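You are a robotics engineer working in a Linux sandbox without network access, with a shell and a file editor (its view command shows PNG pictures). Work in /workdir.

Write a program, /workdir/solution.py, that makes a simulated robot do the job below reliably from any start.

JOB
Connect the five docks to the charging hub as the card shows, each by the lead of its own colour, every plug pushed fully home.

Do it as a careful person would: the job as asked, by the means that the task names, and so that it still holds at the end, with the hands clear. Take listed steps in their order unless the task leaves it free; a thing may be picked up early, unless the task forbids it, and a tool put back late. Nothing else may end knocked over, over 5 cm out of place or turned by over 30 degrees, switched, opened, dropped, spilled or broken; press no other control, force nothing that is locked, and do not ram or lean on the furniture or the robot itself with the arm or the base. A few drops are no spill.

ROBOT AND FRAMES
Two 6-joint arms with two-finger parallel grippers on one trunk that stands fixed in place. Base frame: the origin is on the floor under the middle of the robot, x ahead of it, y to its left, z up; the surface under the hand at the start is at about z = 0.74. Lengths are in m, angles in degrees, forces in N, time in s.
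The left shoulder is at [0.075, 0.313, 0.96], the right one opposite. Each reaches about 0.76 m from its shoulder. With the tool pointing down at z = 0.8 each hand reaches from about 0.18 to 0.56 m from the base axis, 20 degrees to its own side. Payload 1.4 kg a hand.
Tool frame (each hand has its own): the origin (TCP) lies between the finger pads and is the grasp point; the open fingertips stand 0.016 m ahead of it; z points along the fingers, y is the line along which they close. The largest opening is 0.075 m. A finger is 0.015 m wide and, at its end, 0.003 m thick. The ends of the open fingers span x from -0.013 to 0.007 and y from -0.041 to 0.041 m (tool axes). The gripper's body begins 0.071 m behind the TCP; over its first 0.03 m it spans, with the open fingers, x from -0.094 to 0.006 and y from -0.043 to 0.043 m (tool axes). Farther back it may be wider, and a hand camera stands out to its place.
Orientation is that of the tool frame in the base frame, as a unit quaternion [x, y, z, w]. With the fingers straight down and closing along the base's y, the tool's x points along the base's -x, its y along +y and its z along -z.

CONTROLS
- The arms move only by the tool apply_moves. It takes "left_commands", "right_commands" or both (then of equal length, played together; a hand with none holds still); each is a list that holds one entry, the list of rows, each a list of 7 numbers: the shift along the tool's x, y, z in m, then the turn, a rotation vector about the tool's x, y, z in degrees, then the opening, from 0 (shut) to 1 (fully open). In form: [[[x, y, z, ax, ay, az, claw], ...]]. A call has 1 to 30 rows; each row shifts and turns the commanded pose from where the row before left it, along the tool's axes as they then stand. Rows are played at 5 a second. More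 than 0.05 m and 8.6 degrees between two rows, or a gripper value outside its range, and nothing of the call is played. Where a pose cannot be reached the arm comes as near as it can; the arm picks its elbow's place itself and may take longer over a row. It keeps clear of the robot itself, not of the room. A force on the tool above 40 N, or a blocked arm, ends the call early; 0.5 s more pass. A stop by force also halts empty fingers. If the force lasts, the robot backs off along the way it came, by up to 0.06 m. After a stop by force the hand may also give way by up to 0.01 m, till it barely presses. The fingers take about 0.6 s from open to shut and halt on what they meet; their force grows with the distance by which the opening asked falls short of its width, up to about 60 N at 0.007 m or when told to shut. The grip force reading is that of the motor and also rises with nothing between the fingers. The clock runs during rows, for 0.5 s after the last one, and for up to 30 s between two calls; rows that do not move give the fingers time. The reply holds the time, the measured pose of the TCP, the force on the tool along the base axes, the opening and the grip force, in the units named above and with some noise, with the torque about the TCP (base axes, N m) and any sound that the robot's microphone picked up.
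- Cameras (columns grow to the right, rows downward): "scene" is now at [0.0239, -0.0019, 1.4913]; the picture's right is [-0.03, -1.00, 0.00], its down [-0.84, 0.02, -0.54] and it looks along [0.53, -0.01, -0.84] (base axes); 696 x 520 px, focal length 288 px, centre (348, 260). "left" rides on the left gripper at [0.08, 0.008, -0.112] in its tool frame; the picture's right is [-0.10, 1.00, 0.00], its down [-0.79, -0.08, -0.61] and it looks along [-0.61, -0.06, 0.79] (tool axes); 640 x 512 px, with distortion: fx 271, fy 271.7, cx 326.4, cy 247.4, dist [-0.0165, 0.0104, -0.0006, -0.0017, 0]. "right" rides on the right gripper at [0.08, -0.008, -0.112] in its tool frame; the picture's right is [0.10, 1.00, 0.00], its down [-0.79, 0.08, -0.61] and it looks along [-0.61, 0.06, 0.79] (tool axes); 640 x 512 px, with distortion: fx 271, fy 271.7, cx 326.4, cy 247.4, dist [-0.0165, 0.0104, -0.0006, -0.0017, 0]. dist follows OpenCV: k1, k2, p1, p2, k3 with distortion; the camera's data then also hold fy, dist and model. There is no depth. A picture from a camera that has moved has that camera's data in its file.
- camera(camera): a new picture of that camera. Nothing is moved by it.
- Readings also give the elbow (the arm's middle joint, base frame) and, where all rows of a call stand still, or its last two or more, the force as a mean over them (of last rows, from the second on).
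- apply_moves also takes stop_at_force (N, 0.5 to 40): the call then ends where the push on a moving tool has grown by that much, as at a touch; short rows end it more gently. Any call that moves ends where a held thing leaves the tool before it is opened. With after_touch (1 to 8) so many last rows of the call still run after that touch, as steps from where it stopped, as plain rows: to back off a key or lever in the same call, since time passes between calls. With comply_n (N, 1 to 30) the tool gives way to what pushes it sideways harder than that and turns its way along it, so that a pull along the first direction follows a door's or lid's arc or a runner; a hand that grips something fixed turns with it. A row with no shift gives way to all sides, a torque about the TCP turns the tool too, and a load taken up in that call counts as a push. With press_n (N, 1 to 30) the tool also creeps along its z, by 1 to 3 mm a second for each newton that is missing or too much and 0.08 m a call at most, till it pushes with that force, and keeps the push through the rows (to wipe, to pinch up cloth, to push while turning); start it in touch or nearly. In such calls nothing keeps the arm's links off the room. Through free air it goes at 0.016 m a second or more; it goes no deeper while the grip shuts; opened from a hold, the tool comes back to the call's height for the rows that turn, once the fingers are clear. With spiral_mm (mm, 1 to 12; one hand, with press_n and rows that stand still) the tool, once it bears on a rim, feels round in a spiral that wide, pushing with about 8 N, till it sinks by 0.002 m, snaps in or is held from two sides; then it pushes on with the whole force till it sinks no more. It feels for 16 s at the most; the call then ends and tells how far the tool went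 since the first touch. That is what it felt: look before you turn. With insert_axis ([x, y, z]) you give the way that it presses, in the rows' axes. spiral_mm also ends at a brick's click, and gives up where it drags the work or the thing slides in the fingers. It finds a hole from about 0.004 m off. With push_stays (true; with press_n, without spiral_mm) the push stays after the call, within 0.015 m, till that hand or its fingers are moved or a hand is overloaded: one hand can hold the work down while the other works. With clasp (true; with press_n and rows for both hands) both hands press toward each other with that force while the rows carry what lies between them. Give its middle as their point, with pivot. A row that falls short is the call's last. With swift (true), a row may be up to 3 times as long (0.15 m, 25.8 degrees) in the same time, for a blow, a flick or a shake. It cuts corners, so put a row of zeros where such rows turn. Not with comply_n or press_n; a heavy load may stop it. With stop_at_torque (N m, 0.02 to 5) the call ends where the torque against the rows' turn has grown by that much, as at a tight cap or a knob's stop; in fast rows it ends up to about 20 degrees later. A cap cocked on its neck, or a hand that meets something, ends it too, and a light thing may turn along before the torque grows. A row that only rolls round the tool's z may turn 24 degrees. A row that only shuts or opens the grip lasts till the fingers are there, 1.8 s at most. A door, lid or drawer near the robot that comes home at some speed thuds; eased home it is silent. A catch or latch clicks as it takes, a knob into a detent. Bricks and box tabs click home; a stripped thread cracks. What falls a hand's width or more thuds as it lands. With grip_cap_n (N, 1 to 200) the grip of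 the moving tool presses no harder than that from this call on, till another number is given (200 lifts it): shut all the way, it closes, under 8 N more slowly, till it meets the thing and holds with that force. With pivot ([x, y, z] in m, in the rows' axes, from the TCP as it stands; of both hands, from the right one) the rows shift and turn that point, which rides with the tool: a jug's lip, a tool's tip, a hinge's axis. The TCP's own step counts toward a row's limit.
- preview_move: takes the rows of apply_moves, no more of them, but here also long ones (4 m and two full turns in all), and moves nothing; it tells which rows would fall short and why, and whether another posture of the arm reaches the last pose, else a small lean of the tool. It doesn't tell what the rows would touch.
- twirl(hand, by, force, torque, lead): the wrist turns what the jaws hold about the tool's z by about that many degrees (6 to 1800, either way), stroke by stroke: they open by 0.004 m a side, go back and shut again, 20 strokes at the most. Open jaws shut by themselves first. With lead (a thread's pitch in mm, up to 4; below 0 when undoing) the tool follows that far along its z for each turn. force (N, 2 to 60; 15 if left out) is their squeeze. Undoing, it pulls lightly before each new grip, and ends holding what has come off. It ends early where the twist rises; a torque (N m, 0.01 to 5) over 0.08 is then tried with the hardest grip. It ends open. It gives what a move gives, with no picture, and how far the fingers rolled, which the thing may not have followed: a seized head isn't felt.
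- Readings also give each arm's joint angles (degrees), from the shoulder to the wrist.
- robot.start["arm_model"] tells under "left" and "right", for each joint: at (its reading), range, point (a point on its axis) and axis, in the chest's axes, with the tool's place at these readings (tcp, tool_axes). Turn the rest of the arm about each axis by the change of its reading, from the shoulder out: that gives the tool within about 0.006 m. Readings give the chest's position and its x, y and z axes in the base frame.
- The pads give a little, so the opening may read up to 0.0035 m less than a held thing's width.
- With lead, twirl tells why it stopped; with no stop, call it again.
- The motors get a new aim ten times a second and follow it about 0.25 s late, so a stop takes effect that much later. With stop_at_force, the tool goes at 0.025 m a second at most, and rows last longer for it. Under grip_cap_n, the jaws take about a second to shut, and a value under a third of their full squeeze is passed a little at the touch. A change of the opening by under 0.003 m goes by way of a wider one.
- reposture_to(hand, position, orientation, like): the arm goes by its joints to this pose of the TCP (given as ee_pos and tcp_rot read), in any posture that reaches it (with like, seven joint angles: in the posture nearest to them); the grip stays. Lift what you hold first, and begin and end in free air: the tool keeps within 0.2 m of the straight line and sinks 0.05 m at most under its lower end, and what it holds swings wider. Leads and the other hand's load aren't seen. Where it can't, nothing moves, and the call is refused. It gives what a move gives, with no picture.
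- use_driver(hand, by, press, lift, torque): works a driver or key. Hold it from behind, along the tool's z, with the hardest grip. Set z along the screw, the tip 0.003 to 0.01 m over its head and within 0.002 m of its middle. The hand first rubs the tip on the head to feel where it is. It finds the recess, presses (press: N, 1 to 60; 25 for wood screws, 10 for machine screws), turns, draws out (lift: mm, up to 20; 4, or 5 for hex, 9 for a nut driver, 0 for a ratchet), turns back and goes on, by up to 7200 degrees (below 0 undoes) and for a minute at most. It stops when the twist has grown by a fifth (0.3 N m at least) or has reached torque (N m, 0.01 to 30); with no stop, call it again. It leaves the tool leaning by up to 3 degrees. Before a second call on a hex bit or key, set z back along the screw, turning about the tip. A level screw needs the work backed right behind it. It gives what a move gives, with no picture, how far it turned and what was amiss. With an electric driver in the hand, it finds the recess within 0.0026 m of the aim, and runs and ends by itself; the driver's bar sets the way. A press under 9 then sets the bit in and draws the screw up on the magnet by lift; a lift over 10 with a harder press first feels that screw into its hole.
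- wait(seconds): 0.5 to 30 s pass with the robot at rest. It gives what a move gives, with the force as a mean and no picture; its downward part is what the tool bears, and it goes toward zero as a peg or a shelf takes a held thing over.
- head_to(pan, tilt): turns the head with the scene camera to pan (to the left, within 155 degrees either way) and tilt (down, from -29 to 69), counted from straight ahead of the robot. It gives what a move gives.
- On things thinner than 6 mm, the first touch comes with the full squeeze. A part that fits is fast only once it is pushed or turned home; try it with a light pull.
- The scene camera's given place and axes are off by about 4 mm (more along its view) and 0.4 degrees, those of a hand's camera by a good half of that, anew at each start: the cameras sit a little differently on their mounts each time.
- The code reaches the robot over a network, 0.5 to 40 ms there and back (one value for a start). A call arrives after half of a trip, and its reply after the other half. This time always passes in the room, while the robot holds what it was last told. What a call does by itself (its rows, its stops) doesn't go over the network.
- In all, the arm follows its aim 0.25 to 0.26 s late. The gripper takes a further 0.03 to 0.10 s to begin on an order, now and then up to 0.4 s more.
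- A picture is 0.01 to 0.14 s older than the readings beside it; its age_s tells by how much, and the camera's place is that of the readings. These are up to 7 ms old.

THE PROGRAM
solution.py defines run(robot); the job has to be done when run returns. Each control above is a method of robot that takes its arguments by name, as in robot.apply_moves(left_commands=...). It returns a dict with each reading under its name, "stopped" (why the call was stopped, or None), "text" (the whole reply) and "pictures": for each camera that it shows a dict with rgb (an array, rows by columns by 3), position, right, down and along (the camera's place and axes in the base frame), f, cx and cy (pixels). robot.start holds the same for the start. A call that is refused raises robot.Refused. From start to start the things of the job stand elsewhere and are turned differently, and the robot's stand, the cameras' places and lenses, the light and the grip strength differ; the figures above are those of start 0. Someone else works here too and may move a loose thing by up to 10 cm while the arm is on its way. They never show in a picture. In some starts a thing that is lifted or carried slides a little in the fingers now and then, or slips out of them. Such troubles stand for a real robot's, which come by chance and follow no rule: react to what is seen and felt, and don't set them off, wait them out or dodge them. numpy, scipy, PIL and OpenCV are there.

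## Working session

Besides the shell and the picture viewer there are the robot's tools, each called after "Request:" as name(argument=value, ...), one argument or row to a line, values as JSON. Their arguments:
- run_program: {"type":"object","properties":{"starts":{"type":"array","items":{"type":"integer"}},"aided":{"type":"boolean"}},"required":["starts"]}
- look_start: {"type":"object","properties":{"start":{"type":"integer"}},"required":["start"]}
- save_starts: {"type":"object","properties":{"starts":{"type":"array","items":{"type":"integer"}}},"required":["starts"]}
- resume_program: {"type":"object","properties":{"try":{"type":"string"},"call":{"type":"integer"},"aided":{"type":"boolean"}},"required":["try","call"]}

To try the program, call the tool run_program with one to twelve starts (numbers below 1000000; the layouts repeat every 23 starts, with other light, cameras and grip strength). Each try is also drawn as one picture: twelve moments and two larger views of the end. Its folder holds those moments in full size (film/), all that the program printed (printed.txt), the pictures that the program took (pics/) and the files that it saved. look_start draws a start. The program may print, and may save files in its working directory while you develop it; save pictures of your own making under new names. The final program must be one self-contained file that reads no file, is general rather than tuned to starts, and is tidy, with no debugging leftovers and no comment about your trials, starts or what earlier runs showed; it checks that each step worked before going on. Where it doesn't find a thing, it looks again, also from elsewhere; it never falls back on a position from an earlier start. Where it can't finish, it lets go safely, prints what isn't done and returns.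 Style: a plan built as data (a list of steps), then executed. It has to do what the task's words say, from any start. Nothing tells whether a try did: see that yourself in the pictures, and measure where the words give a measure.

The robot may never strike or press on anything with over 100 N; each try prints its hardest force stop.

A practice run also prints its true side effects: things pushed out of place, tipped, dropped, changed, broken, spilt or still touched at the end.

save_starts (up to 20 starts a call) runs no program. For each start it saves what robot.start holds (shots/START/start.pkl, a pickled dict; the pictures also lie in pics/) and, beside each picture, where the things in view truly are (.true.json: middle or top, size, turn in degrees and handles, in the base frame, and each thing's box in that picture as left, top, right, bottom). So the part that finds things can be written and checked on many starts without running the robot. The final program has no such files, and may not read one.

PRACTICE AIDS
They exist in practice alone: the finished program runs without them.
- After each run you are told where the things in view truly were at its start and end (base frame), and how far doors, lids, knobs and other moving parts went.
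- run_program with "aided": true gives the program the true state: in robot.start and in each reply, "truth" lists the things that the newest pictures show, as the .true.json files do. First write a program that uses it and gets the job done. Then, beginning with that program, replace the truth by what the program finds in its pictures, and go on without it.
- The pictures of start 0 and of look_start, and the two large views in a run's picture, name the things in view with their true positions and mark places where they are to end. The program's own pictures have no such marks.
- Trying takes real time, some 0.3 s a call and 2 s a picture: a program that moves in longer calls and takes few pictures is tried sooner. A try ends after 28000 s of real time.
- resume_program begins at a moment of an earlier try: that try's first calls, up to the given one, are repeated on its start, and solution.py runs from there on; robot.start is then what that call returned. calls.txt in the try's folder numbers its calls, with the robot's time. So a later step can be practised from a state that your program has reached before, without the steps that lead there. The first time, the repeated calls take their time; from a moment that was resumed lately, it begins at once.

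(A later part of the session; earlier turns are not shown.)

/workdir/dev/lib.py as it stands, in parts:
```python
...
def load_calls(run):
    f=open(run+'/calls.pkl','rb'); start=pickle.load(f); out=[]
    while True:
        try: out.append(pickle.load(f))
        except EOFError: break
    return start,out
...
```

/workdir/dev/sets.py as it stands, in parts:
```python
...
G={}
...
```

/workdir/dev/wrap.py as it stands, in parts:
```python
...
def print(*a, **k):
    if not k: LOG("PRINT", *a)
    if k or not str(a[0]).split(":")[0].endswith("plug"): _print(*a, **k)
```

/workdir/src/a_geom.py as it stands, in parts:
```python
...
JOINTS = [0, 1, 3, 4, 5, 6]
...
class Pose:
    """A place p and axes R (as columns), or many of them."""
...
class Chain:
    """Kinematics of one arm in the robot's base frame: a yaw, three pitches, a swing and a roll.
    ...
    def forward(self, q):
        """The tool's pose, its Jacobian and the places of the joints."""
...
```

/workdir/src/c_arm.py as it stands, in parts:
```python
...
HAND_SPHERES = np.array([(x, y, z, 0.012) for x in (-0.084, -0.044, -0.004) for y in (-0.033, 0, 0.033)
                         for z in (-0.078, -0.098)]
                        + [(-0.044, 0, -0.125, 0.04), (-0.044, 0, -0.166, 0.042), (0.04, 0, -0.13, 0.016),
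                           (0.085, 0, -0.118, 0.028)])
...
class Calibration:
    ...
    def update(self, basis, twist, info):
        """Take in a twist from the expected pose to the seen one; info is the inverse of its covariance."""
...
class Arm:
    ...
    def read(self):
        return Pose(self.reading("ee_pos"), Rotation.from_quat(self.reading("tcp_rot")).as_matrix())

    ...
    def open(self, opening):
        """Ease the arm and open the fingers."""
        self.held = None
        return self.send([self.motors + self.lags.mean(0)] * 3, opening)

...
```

```bash
cd /workdir; ls runs runs/*; cat dev/lib.py dev/show.py dev/env.sh dev/build.sh dev/truth.py; cat dev/w3.py
```

```text
runs:
003_start10
004_start10
005_start10
005_start21
005_start8
006_start10
007_start10
007_start33
008_start10
009_start46
009_start47
009_start48
009_start50
009_start53
009_start54
009_start58
009_start60
009_start63
009_start64
009_start66
009_start68
010_start102
010_start104
010_start92
010_start99

runs/003_start10:
pics

runs/004_start10:
calls.txt
film
film.png
log.pkl
pics
printed.txt
solution.py

runs/005_start10:
calls.txt
film
film.png
log.pkl
pics
printed.txt
solution.py

runs/005_start21:
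calls.txt
film
film.png
log.pkl
pics
printed.txt
solution.py

runs/005_start8:
calls.txt
film
film.png
log.pkl
pics
printed.txt
solution.py

runs/006_start10:
calls.pkl
calls.txt
film
film.png
log.txt
pics
printed.txt
solution.py

runs/007_start10:
calls.pkl
calls.txt
film
film.png
log.txt
out.pkl
pics
printed.txt
solution.py

runs/007_start33:
calls.pkl
calls.txt
film
film.png
log.txt
out.pkl
pics
printed.txt
solution.py

runs/008_start10:
calls.pkl
calls.txt
film
film.png
log.txt
pics
printed.txt
solution.py

runs/009_start46:
calls.pkl
calls.txt
film
film.png
log.txt
pics
printed.txt
solution.py
views.pkl

runs/009_start47:
calls.pkl
calls.txt
film
film.png
log.txt
pics
printed.txt
solution.py
views.pkl

runs/009_start48:
calls.pkl
calls.txt
film
film.png
log.txt
pics
printed.txt
solution.py
views.pkl

runs/009_start50:
calls.pkl
calls.txt
film
film.png
log.txt
pics
printed.txt
solution.py
views.pkl

runs/009_start53:
calls.pkl
calls.txt
film
film.png
log.txt
pics
printed.txt
solution.py
views.pkl

runs/009_start54:
calls.pkl
calls.txt
film
film.png
log.txt
pics
printed.txt
solution.py
views.pkl

runs/009_start58:
calls.pkl
calls.txt
film
film.png
log.txt
pics
printed.txt
solution.py
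views.pkl

runs/009_start60:
calls.pkl
calls.txt
film
film.png
log.txt
pics
printed.txt
solution.py
views.pkl

runs/009_start63:
calls.pkl
calls.txt
film
film.png
log.txt
pics
printed.txt
solution.py
views.pkl

runs/009_start64:
calls.pkl
calls.txt
film
film.png
log.txt
pics
printed.txt
solution.py
views.pkl

runs/009_start66:
calls.pkl
calls.txt
film
film.png
log.txt
pics
printed.txt
solution.py
views.pkl

runs/009_start68:
calls.pkl
calls.txt
film
film.png
log.txt
pics
printed.txt
solution.py
views.pkl

runs/010_start102:
calls.pkl
calls.txt
film
film.png
log.txt
pics
printed.txt
solution.py
views.pkl

runs/010_start104:
calls.pkl
calls.txt
film
film.png
log.txt
pics
printed.txt
solution.py
views.pkl

runs/010_start92:
calls.pkl
calls.txt
film
film.png
log.txt
pics
printed.txt
solution.py
views.pkl

runs/010_start99:
calls.pkl
calls.txt
film
film.png
log.txt
pics
printed.txt
solution.py
views.pkl
import pickle, numpy as np, json, cv2
np.set_printoptions(linewidth=220, suppress=True, precision=4)
def load_calls(run):
    f=open(run+'/calls.pkl','rb'); start=pickle.load(f); out=[]
    while True:
        try: out.append(pickle.load(f))
        except EOFError: break
    return start,out
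def load_pic(path):
    d=json.load(open(path[:-4]+'.json')); d['rgb']=cv2.imread(path)[...,::-1].copy(); return d

import glob, os
class Replay:
    """Returns the recorded replies in order, whatever is asked."""
    class Refused(Exception): pass
    class End(BaseException): pass
    def __init__(s, run, upto=None):
        s.start, s.calls = load_calls(run); s.i = 0; s.upto = upto
        s.files = [f for f in sorted(glob.glob(run+'/pics/*.png'), key=lambda f:int(os.path.basename(f).split('_')[0])) if not os.path.basename(f).startswith('000_')]
        s.k = 0; s.last_file = None
        if 'truth' in s.start: s.truth = {t['name']: t for t in s.start['truth']}
    def __getattr__(s, name):
        if name.startswith('_') or name == 'truth': raise AttributeError(name)
        def f(**kw):
            if s.i >= len(s.calls) or (s.upto and s.i >= s.upto): raise Replay.End()
            n, _, r = s.calls[s.i]; s.i += 1
            if n != name: print('replay differs at', s.i, n, name); raise Replay.End()
            r = dict(r); r['pictures'] = {k: dict(p) for k, p in r['pictures'].items()}
            for k, p in r['pictures'].items():
                s.last_file = s.files[s.k]; s.k += 1
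                p['rgb'] = cv2.imread(s.last_file)[..., ::-1].copy()
            if r.get('truth'): s.truth = {t['name']: t for t in r['truth']}
            return r
        return f
# show.py scale cols crop run:call ... (nearest picture at or before the call; scene pics with s)
from lib import load_calls
C={}
import sys,glob,os,cv2,numpy as np
sc,cols,crop=float(sys.argv[1]),int(sys.argv[2]),sys.argv[3]; ims=[]
for a in sys.argv[4:]:
    if ':' in a: r,a=a.split(':'); run=sorted(glob.glob(f'/workdir/runs/*_start{r}'))[-1] if '_' not in r else glob.glob(f'/workdir/runs/{r}*')[0]
    if a.startswith('f'): f=sorted(glob.glob(run+'/film/*.png'))[int(a[1:])]
    else:
        P=[f for n,f in sorted((int(os.path.basename(f).split('_')[0]),f) for f in glob.glob(run+'/pics/*.png')) if n]
        if run not in C: C[run]=[i+1 for i,c in enumerate(load_calls(run)[1]) if c[2].get('pictures')]
        k=max(i for i,n in enumerate(C[run]) if n<=int(a)); f=P[k]; a=str(C[run][k])
    im=cv2.imread(f)
    if 'scene' not in f and 'film' not in f: im=im[::-1,::-1]
    if crop!='-': x0,y0,x1,y1=map(int,crop.split(',')); im=im[y0:y1,x0:x1]
    im=np.ascontiguousarray(cv2.resize(im,None,fx=sc,fy=sc,interpolation=cv2.INTER_CUBIC if sc>1 else cv2.INTER_AREA))
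    cv2.putText(im,run.split('start')[1]+':'+a+' '+os.path.basename(f)[:-4].split('_')[1],(3,14),0,0.5,(255,0,255),1); ims.append(im)
h=max(i.shape[0] for i in ims); w=max(i.shape[1] for i in ims)
ims=[cv2.copyMakeBorder(i,0,h-i.shape[0],0,w-i.shape[1],0) for i in ims]
while len(ims)%cols: ims.append(np.zeros_like(ims[0]))
cv2.imwrite('/workdir/dev/v.png',np.vstack([np.hstack(ims[i:i+cols]) for i in range(0,len(ims),cols)]))
export OMP_NUM_THREADS=1 OPENBLAS_NUM_THREADS=1 MALLOC_MMAP_THRESHOLD_=1000000000 MALLOC_TRIM_THRESHOLD_=2000000000 PYTHONPATH=/workdir/dev:/workdir:$PYTHONPATH PYTHONDONTWRITEBYTECODE=1
cd /workdir; cat src/*.py dev/wrap.py > solution.py; python -m pyflakes solution.py 2>/dev/null; python -c "import ast;ast.parse(open('solution.py').read())"
import json, glob, numpy as np
def things(n):
    out={}
    for f in sorted(glob.glob(f'/workdir/shots/{n%23}/pics/*.true.json')):
        for t in json.load(open(f))['things']: out[t['name']]=t
    return out
def origin(n):
    T=things(n); ys={'cordless salt mill':0.302,'cordless pepper mill':0.222,'cordless milk whisk':0.142,'cordless flashlight':-0.142,'cordless wine opener':-0.222}
    for k,t in T.items():
        for kk,y in ys.items():
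            if k.split()[-2:]==kk.split()[-2:]: return np.array([t['centre'][0]-0.079,t['centre'][1]-y,0.74])
TONG={'blue':0.0065,'red':0.0065,'orange':0.0065,'yellow':0.0105,'green':0.0105}
def plugs(n):
    o=origin(n); out={}
    for k,t in things(n).items():
        if k.endswith('plug'):
            c,kind,_=k.split(); yaw=np.radians(t['yaw']+90); f=np.array([np.cos(yaw),np.sin(yaw),0])
            out[c,kind]=(np.array(t['centre'])-o-f*(0.0095 if kind=='hub' else TONG[c])/2,(yaw+np.pi)%(2*np.pi)-np.pi)
    return out
if __name__=='__main__':
    for n in range(23):
        o=origin(n); P=plugs(n); s=f'{n:2d} o{o[0]:.2f},{o[1]:+.2f} '
        for c in ('yellow','blue','red','green','orange'):
            s+=f'|{c[0]}'
            for k in('hub','dock'):
                if (c,k) in P:
                    p,y=P[c,k]; sh=np.array([0.075,0.313 if c in('yellow','blue','red') else -0.313]); r=np.linalg.norm((p+o)[:2]-sh)
                    s+=f' {p[0]*100:3.0f},{p[1]*100:3.0f}'+(f' a{np.degrees(y):4.0f}' if k=='hub' else '')+f' r{r*100:.0f}'
                else: s+='     -     '
        print(s)
# offline: plans on the surveyed layouts
from sets import *
import time,sys
for f in ('c_arm','d_plan'): exec(open(f'/workdir/src/{f}.py').read(),G)
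G['LOG']=lambda *a:None
globals().update({k:v for k,v in G.items() if not k.startswith('__')})
ports={'blue': 2, 'red': 1, 'yellow': 4, 'green': 5, 'orange': 3}
for r in RUNS:
    n=int(r.split('start')[1])
    if len(sys.argv)>1 and str(n) not in sys.argv[1:]: continue
    class F: start=load_calls(r)[0]
    rig=Rig(F); rig.calibration=Calibration(Pose(truth.origin(n))); T=rig.table=Table(Card(scene_view(r)))
    for k,m in enumerate(metas(r)):
        if k%3: T.take_in(hand_view(r,m),COLOURS)
    t=time.time(); s=''
    for c in COLOURS:
        for kind in ('dock','hub'):
            h=Planner(rig,c,kind,Pose([0,PORT_Y[ports[c]] if kind=='hub' else DOCK_Y[c],SOCKET_Z])).choose()
            s+=f' {c[0]}{kind[0]}:'+('NONE' if not h.purpose else f'{h.purpose[0]}{h.arm.side[0].upper()}{h.cost:.1f}'+('' if h.purpose=='insert' else '(%.0f,%.0f>%.0f,%.0f)'%(*h.pose.p[:2]*100,*h.way[-1].p[:2]*100)))
    print(n,s,'%.0fs'%(time.time()-t))
```

```bash
cd /workdir; . dev/env.sh; cat > dev/body.py <<'E'
from lib import *
import re
from scipy.spatial.transform import Rotation as R
for run in sorted(glob.glob('/workdir/runs/0[01][09]_*')):
    start,calls=load_calls(run)
    for i,(n,kw,r) in enumerate(calls):
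        L=[l for l in r['text'].split('\n') if 'reach' in l]
        if L:
            side='left' if 'left_commands' in kw else 'right'
            Rm=R.from_quat(r[side+'_tcp_rot']).as_matrix()
            print(run[-6:],i+1,side[0],len(kw[side+'_commands'][0]),np.round(r[side+'_ee_pos'],3),'tilt %.0f head %.0f'%(np.degrees(np.arccos(-Rm[2,2])),np.degrees(np.arctan2(-Rm[0,1],Rm[1,1]))),np.round(r[side+'_joint angles']).astype(int),' | '.join(l[13:230] for l in L))
E
python dev/body.py | cut -c1-330 | head -70
```

```text
tart92 69 r 30 [ 0.325 -0.322  0.999] tilt 23 head 82 [-10   4   0  95  87  68 -92] t of reach, approached as far as the arm can: row 20 (row 20: joint 4 at its end (1 is at the shoulder); short by 0.007 m and 4.0 degrees)
tart99 58 r 27 [0.273 0.074 0.816] tilt 28 head 11 [ 65  34   0  99  30 113  50] t of reach, approached as far as the arm can: row 25 (row 25: the arm would meet the robot's body; short by 0.019 m and 0.0 degrees)
tart99 61 r 9 [0.275 0.076 0.817] tilt 28 head 11 [ 65  34   0  99  29 113  50] t of reach, approached as far as the arm can: row 1 (row 1: the arm would meet the robot's body; short by 0.013 m and 1.0 degrees)
tart99 63 r 10 [0.276 0.076 0.817] tilt 29 head 11 [ 65  34   0  99  29 113  50] t of reach, approached as far as the arm can: row 1 (row 1: the arm would meet the robot's body; short by 0.011 m and 1.0 degrees)
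tart99 104 r 20 [ 0.268 -0.2    0.814] tilt 28 head -33 [ 36   1   0 146  25 117  66] t of reach, approached as far as the arm can: row 17 (row 17: the arm would meet the robot's body; short by 0.007 m and 0.0 degrees)
tart99 111 r 6 [0.283 0.077 0.778] tilt 14 head -0 [ 59  46   0  86  42 103  59] t of reach, approached as far as the arm can: row 3 (row 3: the arm would meet the robot's body; short by 0.013 m and 0.0 degrees)
tart99 113 r 6 [0.284 0.078 0.778] tilt 14 head -0 [ 59  46   0  86  41 103  59] t of reach, approached as far as the arm can: row 1 (row 1: the arm would meet the robot's body; short by 0.012 m and 1.0 degrees)
tart99 135 r 29 [0.277 0.071 0.822] tilt 30 head -26 [ 66  43   0  81  58 120  92] t of reach, approached as far as the arm can: row 27 (row 27: the arm would meet the robot's body; short by 0.022 m and 0.0 degrees)
tart99 142 r 6 [0.314 0.079 0.783] tilt 29 head 1 [ 61  43   0  92  29 115  57] t of reach, approached as far as the arm can: row 1 (row 1: the arm would meet the robot's body; short by 0.004 m and 1.0 degrees)
tart99 144 r 7 [0.315 0.079 0.781] tilt 29 head 1 [ 61  43   0  93  29 115  56] t of reach, approached as far as the arm can: row 1 (row 1: the arm would meet the robot's body; short by 0.013 m and 2.0 degrees)
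tart99 166 r 29 [0.276 0.073 0.821] tilt 29 head -25 [ 66  43   0  82  57 119  91] t of reach, approached as far as the arm can: row 27 (row 27: the arm would meet the robot's body; short by 0.023 m and 0.0 degrees)
tart99 171 r 11 [0.275 0.076 0.809] tilt 29 head -25 [ 66  44   0  82  55 119  90] t of reach, approached as far as the arm can: row 9 (row 9: the arm would meet the robot's body; short by 0.029 m and 1.0 degrees)
tart99 176 r 11 [0.282 0.076 0.809] tilt 29 head -22 [ 65  44   0  82  53 119  86] t of reach, approached as far as the arm can: row 9 (row 9: the arm would meet the robot's body; short by 0.027 m and 1.0 degrees)
tart99 201 r 29 [0.278 0.072 0.821] tilt 30 head -24 [ 66  43   0  82  56 120  90] t of reach, approached as far as the arm can: row 27 (row 27: the arm would meet the robot's body; short by 0.027 m and 0.0 degrees)
tart99 213 l 7 [0.275 0.096 0.796] tilt 25 head -43 [ 46  10   0 142   3  94   1]  of reach, approached as far as the arm can: row 1 (row 1: the arm would meet the robot's body; short by 0.013 m and 5.0 degrees)
tart99 216 l 8 [0.279 0.106 0.79 ] tilt 23 head -40 [ 46  13   0 140   6  98   3]  of reach, approached as far as the arm can: row 2 (row 2: the arm would meet the robot's body; short by 0.007 m and 5.0 degrees)
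tart99 218 l 8 [0.28  0.107 0.79 ] tilt 23 head -40 [ 46  13   0 140   6  98   3]  of reach, approached as far as the arm can: row 1 (row 1: the arm would meet the robot's body; short by 0.011 m and 4.0 degrees)
tart99 223 r 30 [ 0.307 -0.332  0.999] tilt 22 head 66 [-12   4   0  96  87  70 -77] t of reach, approached as far as the arm can: row 16 (row 16: joint 4 at its end (1 is at the shoulder); short by 0.004 m and 2.0 degrees)
tart99 652 r 27 [0.282 0.067 0.82 ] tilt 29 head -14 [ 64  39   0  89  47 119  77] t of reach, approached as far as the arm can: row 25 (row 25: the arm would meet the robot's body; short by 0.024 m and 0.0 degrees)
tart99 655 r 6 [0.275 0.066 0.812] tilt 29 head -2 [ 65  35   0  98  35 117  64] t of reach, approached as far as the arm can: row 4 (row 4: the arm would meet the robot's body; short by 0.023 m and 1.0 degrees)
tart99 660 r 7 [0.305 0.068 0.789] tilt 29 head 19 [ 60  36   0 103  18 108  37] t of reach, approached as far as the arm can: row 1 (row 1: the arm would meet the robot's body; short by 0.011 m and 2.0 degrees)
tart99 662 r 7 [0.304 0.068 0.789] tilt 29 head 19 [ 60  36   0 103  18 108  37] t of reach, approached as far as the arm can: row 1 (row 1: the arm would meet the robot's body; short by 0.022 m and 2.0 degrees)
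tart99 684 r 28 [0.275 0.062 0.82 ] tilt 29 head -15 [ 65  38   0  90  47 119  78] t of reach, approached as far as the arm can: row 26 (row 26: the arm would meet the robot's body; short by 0.024 m and 0.0 degrees)
tart99 689 r 6 [0.281 0.067 0.784] tilt 14 head 1 [ 59  44   0  89  40 102  57] t of reach, approached as far as the arm can: row 3 (row 3: the arm would meet the robot's body; short by 0.011 m and 0.0 degrees)
tart99 691 r 7 [0.282 0.068 0.784] tilt 14 head 1 [ 59  44   0  89  40 102  57] t of reach, approached as far as the arm can: row 1 (row 1: the arm would meet the robot's body; short by 0.007 m and 1.0 degrees)
tart99 713 r 29 [0.284 0.06  0.817] tilt 30 head -26 [ 64  42   0  84  56 120  90] t of reach, approached as far as the arm can: row 27 (row 27: the arm would meet the robot's body; short by 0.02 m and 0.0 degrees)
tart99 742 r 29 [0.28  0.065 0.819] tilt 30 head -27 [ 65  43   0  83  57 120  92] t of reach, approached as far as the arm can: row 27 (row 27: the arm would meet the robot's body; short by 0.019 m and 0.0 degrees)
tart99 747 r 9 [0.274 0.066 0.807] tilt 28 head 2 [ 65  35   0  99  32 115  60] t of reach, approached as far as the arm can: row 7 (row 7: the arm would meet the robot's body; short by 0.032 m and 2.0 degrees)
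tart99 770 r 28 [0.284 0.062 0.82 ] tilt 29 head -21 [ 64  41   0  87  52 119  84] t of reach, approached as far as the arm can: row 26 (row 26: the arm would meet the robot's body; short by 0.022 m and 0.0 degrees)
```

```bash
cd /workdir; grep -n "" runs/010_start102/log.txt | awk -F'[][]' '$2>=165 && $2<=200' | grep -v "stops so far" | cut -c1-260
```

```text
192:[165] front [0.524  1.4938 0.0721]
194:[166] front [1.3204 0.0924 0.8242]
197:[168]    push 3 [ 4.4851 -0.6948 -0.6973] 
199:[169]    push 6 [ 6.1723 -0.3773 -0.6448] 
201:[170]    push 9 [ 8.0552 -0.1544 -0.0678] 
204:[172]    push 12 [ 5.6761 -0.8851 -1.1636] 
207:[174]    push 15 [ 6.1722 -0.7776 -1.1677] 
210:[176]    push 18 [ 9.431  -0.5424 -1.4737] heard: snap 
213:[178]    ease [ 9.1332 -0.7475 -0.9616] heard: snap 
218:[183] fix left 99 [-0.1 -0.1  0.3] [-0.11  0.    0.05] chi 0.2
219:[183] SEATED blue dock bh83(-103,237,z6,a-67) rh83(161,432,z6,a-98) rd83(239,419,z6,a-100) od76(120,-309,z6,a113) oh63(43,-342,z6,a114) gd78(-18,-329,z6,a125) gh81(-87,-376,z6,a123)
221:[185] fix left 95 [ 0.5  0.2 -0.3] [ 0.42 -0.11  0.31] chi 2.1
222:[185] hover insert bh90(-103,238,z7,a-68)
223:[185] hold blue hub insert left cost 0.3 [-0.1078  0.2489  0.0194] tilt 25 heading -68 []
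227:[188] took gap 17.4 [ 0.2355 -1.321   0.7983]
230:[190] PRINT blue hub plug: it slipped from the fingers
234:[194] fix left 166 [ 0.3  0.1 -0.2] [-0.01 -0.23  0.33] chi 1.1
235:[194] seen bh91(-100,220,z6,a-54) rh83(161,432,z6,a-98) rd83(239,419,z6,a-100) od76(120,-309,z6,a113) oh63(43,-342,z6,a114) gd78(-18,-329,z6,a125) gh81(-87,-376,z6,a123)
237:[196] fix left 88 [ 0.1 -1.4 -0.3] [ 0.34 -0.15  0.  ] chi 2.1
238:[196] hover insert bh91(-101,221,z7,a-55)
239:[196] hold blue hub insert left cost 0.9 [-0.1073  0.2302  0.0191] tilt 25 heading -55 []
242:[198] took gap 17.0 [ 1.514  -1.1968  0.2497]
244:[200] fix left 89 [-0.6 -1.1 -0.9] [ 0.3  -0.1   0.08] chi 2.0
245:[200] held fit 0.53 [ 4.8271 -0.3807  1.4024] [ 0.4876  2.5201 -0.3726] front 3.9 rear z -7.1
```

```bash
cd /workdir; . dev/env.sh; cat > dev/c1.py <<'E'
from lib import *
import sys
run=sorted(glob.glob('/workdir/runs/*_start'+sys.argv[1]))[-1]
start,calls=load_calls(run)
for i in range(int(sys.argv[2])-1,int(sys.argv[3])):
    n,kw,r=calls[i]
    print('-----',i+1,n,{k:(np.round(v[0],4) if k.endswith('commands') else v) for k,v in kw.items()})
    side='left' if 'left_commands' in kw else 'right'
    print('\n'.join(l[:400] for l in r['text'].split('\n') if not l.startswith(('chest','head pan','right' if side=='left' else 'left'))))
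E
python dev/c1.py 102 186 190; python dev/c1.py 99 58 58 | tail -22; cat runs/010_start102/printed.txt
```

```text
----- 186 apply_moves {'left_commands': array([[ 0.0057,  0.0021,  0.0038,  0.0247, -0.0765, -0.241 ,  0.408 ],
       [ 0.0023,  0.0002,  0.0039,  0.3183, -0.1951,  0.3877,  0.408 ],
       [ 0.001 ,  0.0001,  0.0017,  0.1353, -0.0855,  0.1658,  0.408 ],
       [ 0.0048,  0.0001,  0.0099, -0.118 ,  0.1277, -0.072 ,  0.408 ],
       [ 0.0034,  0.0001,  0.0069, -0.0837,  0.089 , -0.0492,  0.408 ],
       [ 0.0014,  0.    ,  0.003 , -0.0361,  0.038 , -0.0209,  0.408 ],
       [ 0.    ,  0.    ,  0.    ,  0.    , -0.    , -0.    ,  0.408 ]])}
clock: 379.4
left_ee_pos: [0.3714, 0.1799, 0.756]
left_tcp_rot: [0.556, 0.806, -0.12, 0.166]
left_contact_force: [0.2, -0.5, 1.4]
left_wrist_torque: [0.01, -0.01, 0.06]
left_finger_gap: 0.031
left_grasp_force: 0.1
left_joint angles: [17.4, 27.3, 0.0, 127.7, 10.1, 71.4, -49.4]
left_elbow: [0.1945, 0.2565, 1.1986]
left joints allow a turn about the tool's z of: [60.0, -180.0]
stops so far: 7
----- 187 apply_moves {'left_commands': array([[-0.007 ,  0.0049, -0.0058, -0.9921, -0.0658,  0.1134,  0.    ],
       [ 0.    ,  0.    ,  0.    ,  0.    ,  0.    ,  0.    ,  0.    ],
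       [ 0.    ,  0.    ,  0.    ,  0.    , -0.    , -0.    ,  0.    ],
       [ 0.    ,  0.    ,  0.    ,  0.    , -0.    , -0.    ,  0.    ]])}
clock: 380.2
left_ee_pos: [0.3719, 0.1781, 0.7574]
left_tcp_rot: [0.556, 0.804, -0.122, 0.17]
left_contact_force: [0.1, 0.3, -0.7]
left_wrist_torque: [-0.01, -0.02, 0.0]
left_finger_gap: 0.0185
left_grasp_force: 17.5
left_joint angles: [17.4, 27.1, 0.0, 127.8, 9.9, 70.9, -49.3]
left_elbow: [0.1944, 0.2585, 1.1941]
left joints allow a turn about the tool's z of: [70.0, -180.0]
stops so far: 8, the hardest at 40 N
stopped in row 2 (left hand): the force on the tool passed its limit at 40 N (the readings are from after the stop); the commanded pose is now the measured one
----- 188 reposture_to {'hand': 'left', 'position': [0.3719, 0.1781, 0.7574], 'orientation': [0.556, 0.804, -0.122, 0.17], 'like': [17.4, 27.1, 0.0, 127.8, 9.9, 70.9, -49.3]}
clock: 381.0
right_ee_pos: [0.2501, -0.4191, 0.9975]
right_tcp_rot: [-0.019, 1.0, 0.007, 0.018]
right_contact_force: [0.2, 0.4, 0.0]
right_wrist_torque: [0.01, 0.03, -0.01]
right_finger_gap: 0.0747
right_grasp_force: 0.1
right_joint angles: [-27.8, -3.4, 0.0, 103.5, 78.5, 88.2, -29.9]
right_elbow: [0.0638, -0.305, 1.224]
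stops so far: 8, the hardest at 40 N
----- 189 apply_moves {'left_commands': array([[-0.0136,  0.0077, -0.0202, -1.2511, -1.0745,  0.7234,  0.    ],
       [-0.002 ,  0.    , -0.0056,  0.0618, -0.0581, -0.0242,  0.    ],
       [ 0.    ,  0.    ,  0.    ,  0.    , -0.    ,  0.    ,  0.    ]])}
clock: 382.1
left_ee_pos: [0.3719, 0.1784, 0.7683]
left_tcp_rot: [0.556, 0.804, -0.122, 0.171]
left_contact_force: [0.1, 0.3, 0.0]
left_wrist_torque: [0.0, 0.02, 0.02]
left_finger_gap: 0.0
left_grasp_force: 51.0
left_joint angles: [17.4, 25.1, 0.0, 127.5, 12.2, 70.9, -49.3]
left_elbow: [0.1861, 0.26, 1.1993]
left joints allow a turn about the tool's z of: [70.0, -180.0]
stops so far: 8, the hardest at 40 N
stopped in row 3 (left hand): the held thing left the tool; the commanded pose is now the measured one
----- 190 reposture_to {'hand': 'left', 'position': [0.3719, 0.1784, 0.7683], 'orientation': [0.556, 0.804, -0.122, 0.171], 'like': [17.4, 25.1, 0.0, 127.5, 12.2, 70.9, -49.3]}
clock: 382.8
right_ee_pos: [0.2501, -0.4191, 0.9975]
right_tcp_rot: [-0.019, 1.0, 0.007, 0.018]
right_contact_force: [-1.1, -0.1, -1.2]
right_wrist_torque: [0.0, 0.01, -0.03]
right_finger_gap: 0.0747
right_grasp_force: 0.1
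right_joint angles: [-27.8, -3.4, 0.0, 103.5, 78.5, 88.2, -29.9]
right_elbow: [0.0638, -0.305, 1.224]
stops so far: 8, the hardest at 40 N
       [ 0.0027,  0.0396, -0.0034, -0.2408, -1.5731, -0.8365,  0.24  ],
       [ 0.0021,  0.0397, -0.0033, -0.5548, -1.7387, -0.7532,  0.24  ],
       [ 0.0015,  0.0397, -0.003 , -0.8942, -1.854 , -0.6606,  0.24  ],
       [ 0.001 ,  0.0398, -0.0024, -1.2522, -1.9186, -0.5591,  0.24  ],
       [ 0.0004,  0.0279, -0.0011, -1.0965, -1.354 , -0.3258,  0.24  ],
       [ 0.0001,  0.0119, -0.0002, -0.5263, -0.5778, -0.1222,  0.24  ],
       [ 0.0227, -0.0015,  0.0374,  0.0036,  0.0029, -0.002 ,  0.24  ],
       [ 0.0183, -0.0001,  0.0316,  0.0048,  0.0039, -0.0027,  0.24  ],
       [ 0.0128, -0.0001,  0.0221,  0.0039,  0.0032, -0.0022,  0.24  ],
       [ 0.0055, -0.    ,  0.0095,  0.0018,  0.0015, -0.001 ,  0.24  ],
       [ 0.    ,  0.    ,  0.    ,  0.    ,  0.    , -0.    ,  0.24  ]])}
clock: 149.7
right_ee_pos: [0.2728, 0.0735, 0.8165]
right_tcp_rot: [-0.097, 0.965, 0.012, 0.242]
right_contact_force: [0.2, 0.5, 0.6]
right_wrist_torque: [-0.04, 0.01, 0.03]
right_finger_gap: 0.0184
right_grasp_force: 0.0
right_joint angles: [64.8, 34.0, 0.0, 99.2, 30.2, 113.0, 50.0]
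right_elbow: [0.1312, -0.1496, 1.1783]
right hand out of reach, approached as far as the arm can: row 25 (row 25: the arm would meet the robot's body; short by 0.019 m and 0.0 degrees)
right joints allow a turn about the tool's z of: [60.0, -100.0]
yellow dock plug: it sits badly in the fingers
yellow hub plug: it sits badly in the fingers
blue dock plug: it is not seen in the fingers
blue hub plug: it slipped from the fingers
red dock plug: the fingers missed the cable
red dock plug: the fingers missed the cable
red dock plug: the fingers landed on something
red dock plug: the fingers landed on something
red dock plug: no grip on it was found
red dock plug: the fingers landed on something
red hub plug: the fingers missed the cable
red hub plug: no grip on it was found
red hub plug: the fingers missed the cable
red hub plug: the fingers missed the cable
red hub plug: the fingers missed the cable
red hub plug: the fingers missed the cable
red dock plug: the fingers missed the cable
red dock plug: the fingers missed the cable
red dock plug: the fingers missed the cable
red dock plug: the fingers missed the cable
red dock plug: the fingers missed the cable
red dock plug: the fingers missed the cable
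red hub plug: the fingers missed the cable
red hub plug: the fingers missed the cable
red hub plug: the fingers missed the cable
red hub plug: the fingers missed the cable
red hub plug: no grip on it was found
red hub plug: the fingers missed the cable
seated 8
```

```bash
cd /workdir; . dev/env.sh; cat dev/sets.py; cat > dev/body.py <<'E'
from sets import *
exec(open('/workdir/src/c_arm.py').read(),G)
globals().update({k:v for k,v in G.items() if not k.startswith('__')})
ok=[]
for run in sorted(glob.glob('/workdir/runs/010_*')):
    start,calls=load_calls(run)
    ch={s:Chain(start['arm_model'][s],Pose(start['chest position'],np.array(start['chest axes']).T)) for s in('left','right')}
    for i,(n,kw,r) in enumerate(calls):
        if n!='apply_moves': continue
        side='left' if 'left_commands' in kw else 'right'
        q=np.radians(r[side+'_joint angles'])[JOINTS]
        tool,_,j=ch[side].forward(q)
        hs=tool(HAND_SPHERES[:,:3])
        row=np.r_[j[2],j[3],j[4],j[5],tool([-0.044,0,-0.166])]
        if "robot's body" in r['text']: print(run[-3:],i+1,side[0],np.round(row*1000).astype(int))
        else: ok.append((row,run[-3:],i+1,side[0]))
ok.sort(key=lambda o:np.hypot(o[0][3],o[0][4]))
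for o in ok[:12]: print('ok',*o[1:],np.round(o[0]*1000).astype(int))
ok.sort(key=lambda o:o[0][3])
for o in ok[:12]: print('okx',*o[1:],np.round(o[0]*1000).astype(int))
E
python dev/body.py
```

```text
from lib import *
import truth
G={}
for f in sorted(glob.glob('/workdir/src/[ab]*.py')): exec(open(f).read(),G)
globals().update({k:v for k,v in G.items() if not k.startswith('__')})
def pics(run): return [f for f in sorted(glob.glob(run+'/pics/*.png'), key=lambda f:int(os.path.basename(f).split('_')[0])) if not os.path.basename(f).startswith('000_')]
def metas(run):
    f=open(run+'/views.pkl','rb'); out=[]
    while True:
        try: out.append(pickle.load(f))
        except EOFError: return out
def hand_view(run,m):
    f=pics(run)[m['n']-1]; v=View(load_pic(f)); v.file=f; v.camera=Pose(*m['camera']); v.tool=Pose(*m['tool']); v.mount=Pose(*m['mount']); v.gap=m['gap']
    v.blocked=gripper_mask(v,v.mount,m['gap'],4); return v
def scene_view(run,k=0):
    f=[f for f in pics(run) if 'scene' in f][k]; v=View(load_pic(f)); v.file=f; S=find_station(v); v.camera=S.inv()*v.camera; return v
RUNS=sorted(glob.glob('/workdir/runs/009_*'))
t99 58 r [ 131 -148 1179  225   50 1055  250  104  995  250   72  953  234   70  984]
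t99 61 r [ 131 -148 1179  225   50 1055  251  104  996  251   73  953  235   70  984]
t99 63 r [ 132 -149 1179  226   50 1055  252  104  996  252   73  953  236   70  984]
t99 104 r [  78 -287 1224  229 -179 1053  270 -149  986  252 -183  949  238 -172  980]
t99 111 r [ 167 -119 1143  281   72 1024  305  113  955  294   79  916  285   80  950]
t99 113 r [ 167 -119 1143  281   72 1024  305  114  955  294   79  916  285   80  950]
t99 135 r [ 143 -117 1152  240   98 1062  255  131  986  254   87  958  239   95  988]
t99 142 r [ 157 -125 1153  262   62 1021  290  112  960  289   79  919  272   79  949]
t99 144 r [ 157 -125 1153  262   62 1020  290  112  959  289   79  918  272   79  948]
t99 166 r [ 142 -118 1153  239   97 1062  254  131  987  253   87  957  238   95  988]
t99 171 r [ 144 -113 1149  239   98 1050  254  133  975  253   89  945  238   97  976]
t99 176 r [ 147 -115 1149  245   95 1050  262  131  976  261   89  945  245   96  975]
t99 201 r [ 142 -118 1153  240   96 1061  255  131  986  254   87  957  239   94  987]
t99 213 l [ 106  252 1220  224  133 1031  271   85  981  258  101  933  246  110  964]
t99 216 l [ 114  245 1218  230  125 1028  275   79  974  262  100  927  250  105  959]
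t99 218 l [ 114  244 1218  231  126 1028  276   80  974  263  101  927  250  106  959]
t99 652 r [ 140 -131 1164  239   76 1060  259  117  990  258   77  956  242   82  986]
t99 655 r [ 133 -144 1175  226   55 1051  249  104  987  250   68  948  233   69  979]
t99 660 r [ 149 -147 1172  252   29 1024  285   85  971  282   59  925  267   54  956]
t99 662 r [ 148 -147 1172  251   30 1024  283   86  971  281   60  925  265   54  956]
t99 684 r [ 137 -133 1167  233   74 1060  251  114  989  251   73  956  235   79  986]
t99 689 r [ 164 -127 1152  279   61 1029  304  103  961  292   69  922  283   69  956]
t99 691 r [ 164 -127 1152  279   61 1029  304  103  961  292   69  922  284   69  956]
t99 713 r [ 146 -122 1155  248   87 1057  264  120  982  262   76  953  247   85  983]
t99 742 r [ 145 -120 1154  244   92 1059  260  125  984  258   81  954  243   89  985]
t99 747 r [ 134 -144 1175  226   53 1047  250  103  984  250   68  943  234   68  974]
t99 770 r [ 144 -127 1160  245   81 1059  263  118  986  261   75  955  245   82  985]
ok 104 190 l [ 176  138 1154  206   95  907  255   27  900  274   38  851  243   45  867]
ok 104 191 l [ 176  138 1154  208   95  908  256   27  901  275   37  852  244   44  867]
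ok 104 192 l [ 158  164 1179  209   93  942  258   25  936  277   35  888  246   42  903]
ok 104 189 l [ 158  166 1180  208   97  942  257   29  934  275   40  886  245   47  901]
ok t99 750 r [ 134 -144 1175  227   52 1047  251  102  983  251   67  943  234   67  974]
ok t99 751 r [ 129 -154 1183  227   53 1077  251  102 1014  251   67  974  234   67 1005]
ok t92 102 r [ 190 -145 1151  194 -140  899  246  -78  879  260  -99  833  230  -98  849]
ok t92 100 r [ 165 -175 1182  192 -143  933  244  -81  910  257 -103  864  227 -102  882]
ok t92 101 r [ 190 -145 1151  194 -141  899  246  -79  878  260 -100  831  229  -99  848]
ok t92 103 r [ 164 -177 1183  194 -141  935  247  -79  916  261  -99  870  231  -98  886]
ok t99 624 r [ 144 -152 1177  242   19 1019  276   78  970  271   58  921  258   48  952]
ok t99 664 r [ 148 -147 1172  251   30 1024  283   86  971  281   60  925  265   54  956]
okx t92 100 r [ 165 -175 1182  192 -143  933  244  -81  910  257 -103  864  227 -102  882]
okx t92 101 r [ 190 -145 1151  194 -141  899  246  -79  878  260 -100  831  229  -99  848]
okx t92 102 r [ 190 -145 1151  194 -140  899  246  -78  879  260  -99  833  230  -98  849]
okx t92 103 r [ 164 -177 1183  194 -141  935  247  -79  916  261  -99  870  231  -98  886]
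okx 104 190 l [ 176  138 1154  206   95  907  255   27  900  274   38  851  243   45  867]
okx 104 191 l [ 176  138 1154  208   95  908  256   27  901  275   37  852  244   44  867]
okx 104 189 l [ 158  166 1180  208   97  942  257   29  934  275   40  886  245   47  901]
okx 104 192 l [ 158  164 1179  209   93  942  258   25  936  277   35  888  246   42  903]
okx 104 53 l [ 140  263 1215  211  230  976  284  197  950  279  194  898  259  209  923]
okx 104 54 l [  88  287 1224  212  231 1011  285  197  987  280  194  934  260  209  959]
okx 104 52 l [ 141  263 1215  212  232  975  285  199  949  279  196  896  259  210  921]
okx 104 51 l [ 146  261 1213  213  231  972  284  198  942  276  197  890  258  211  916]
```

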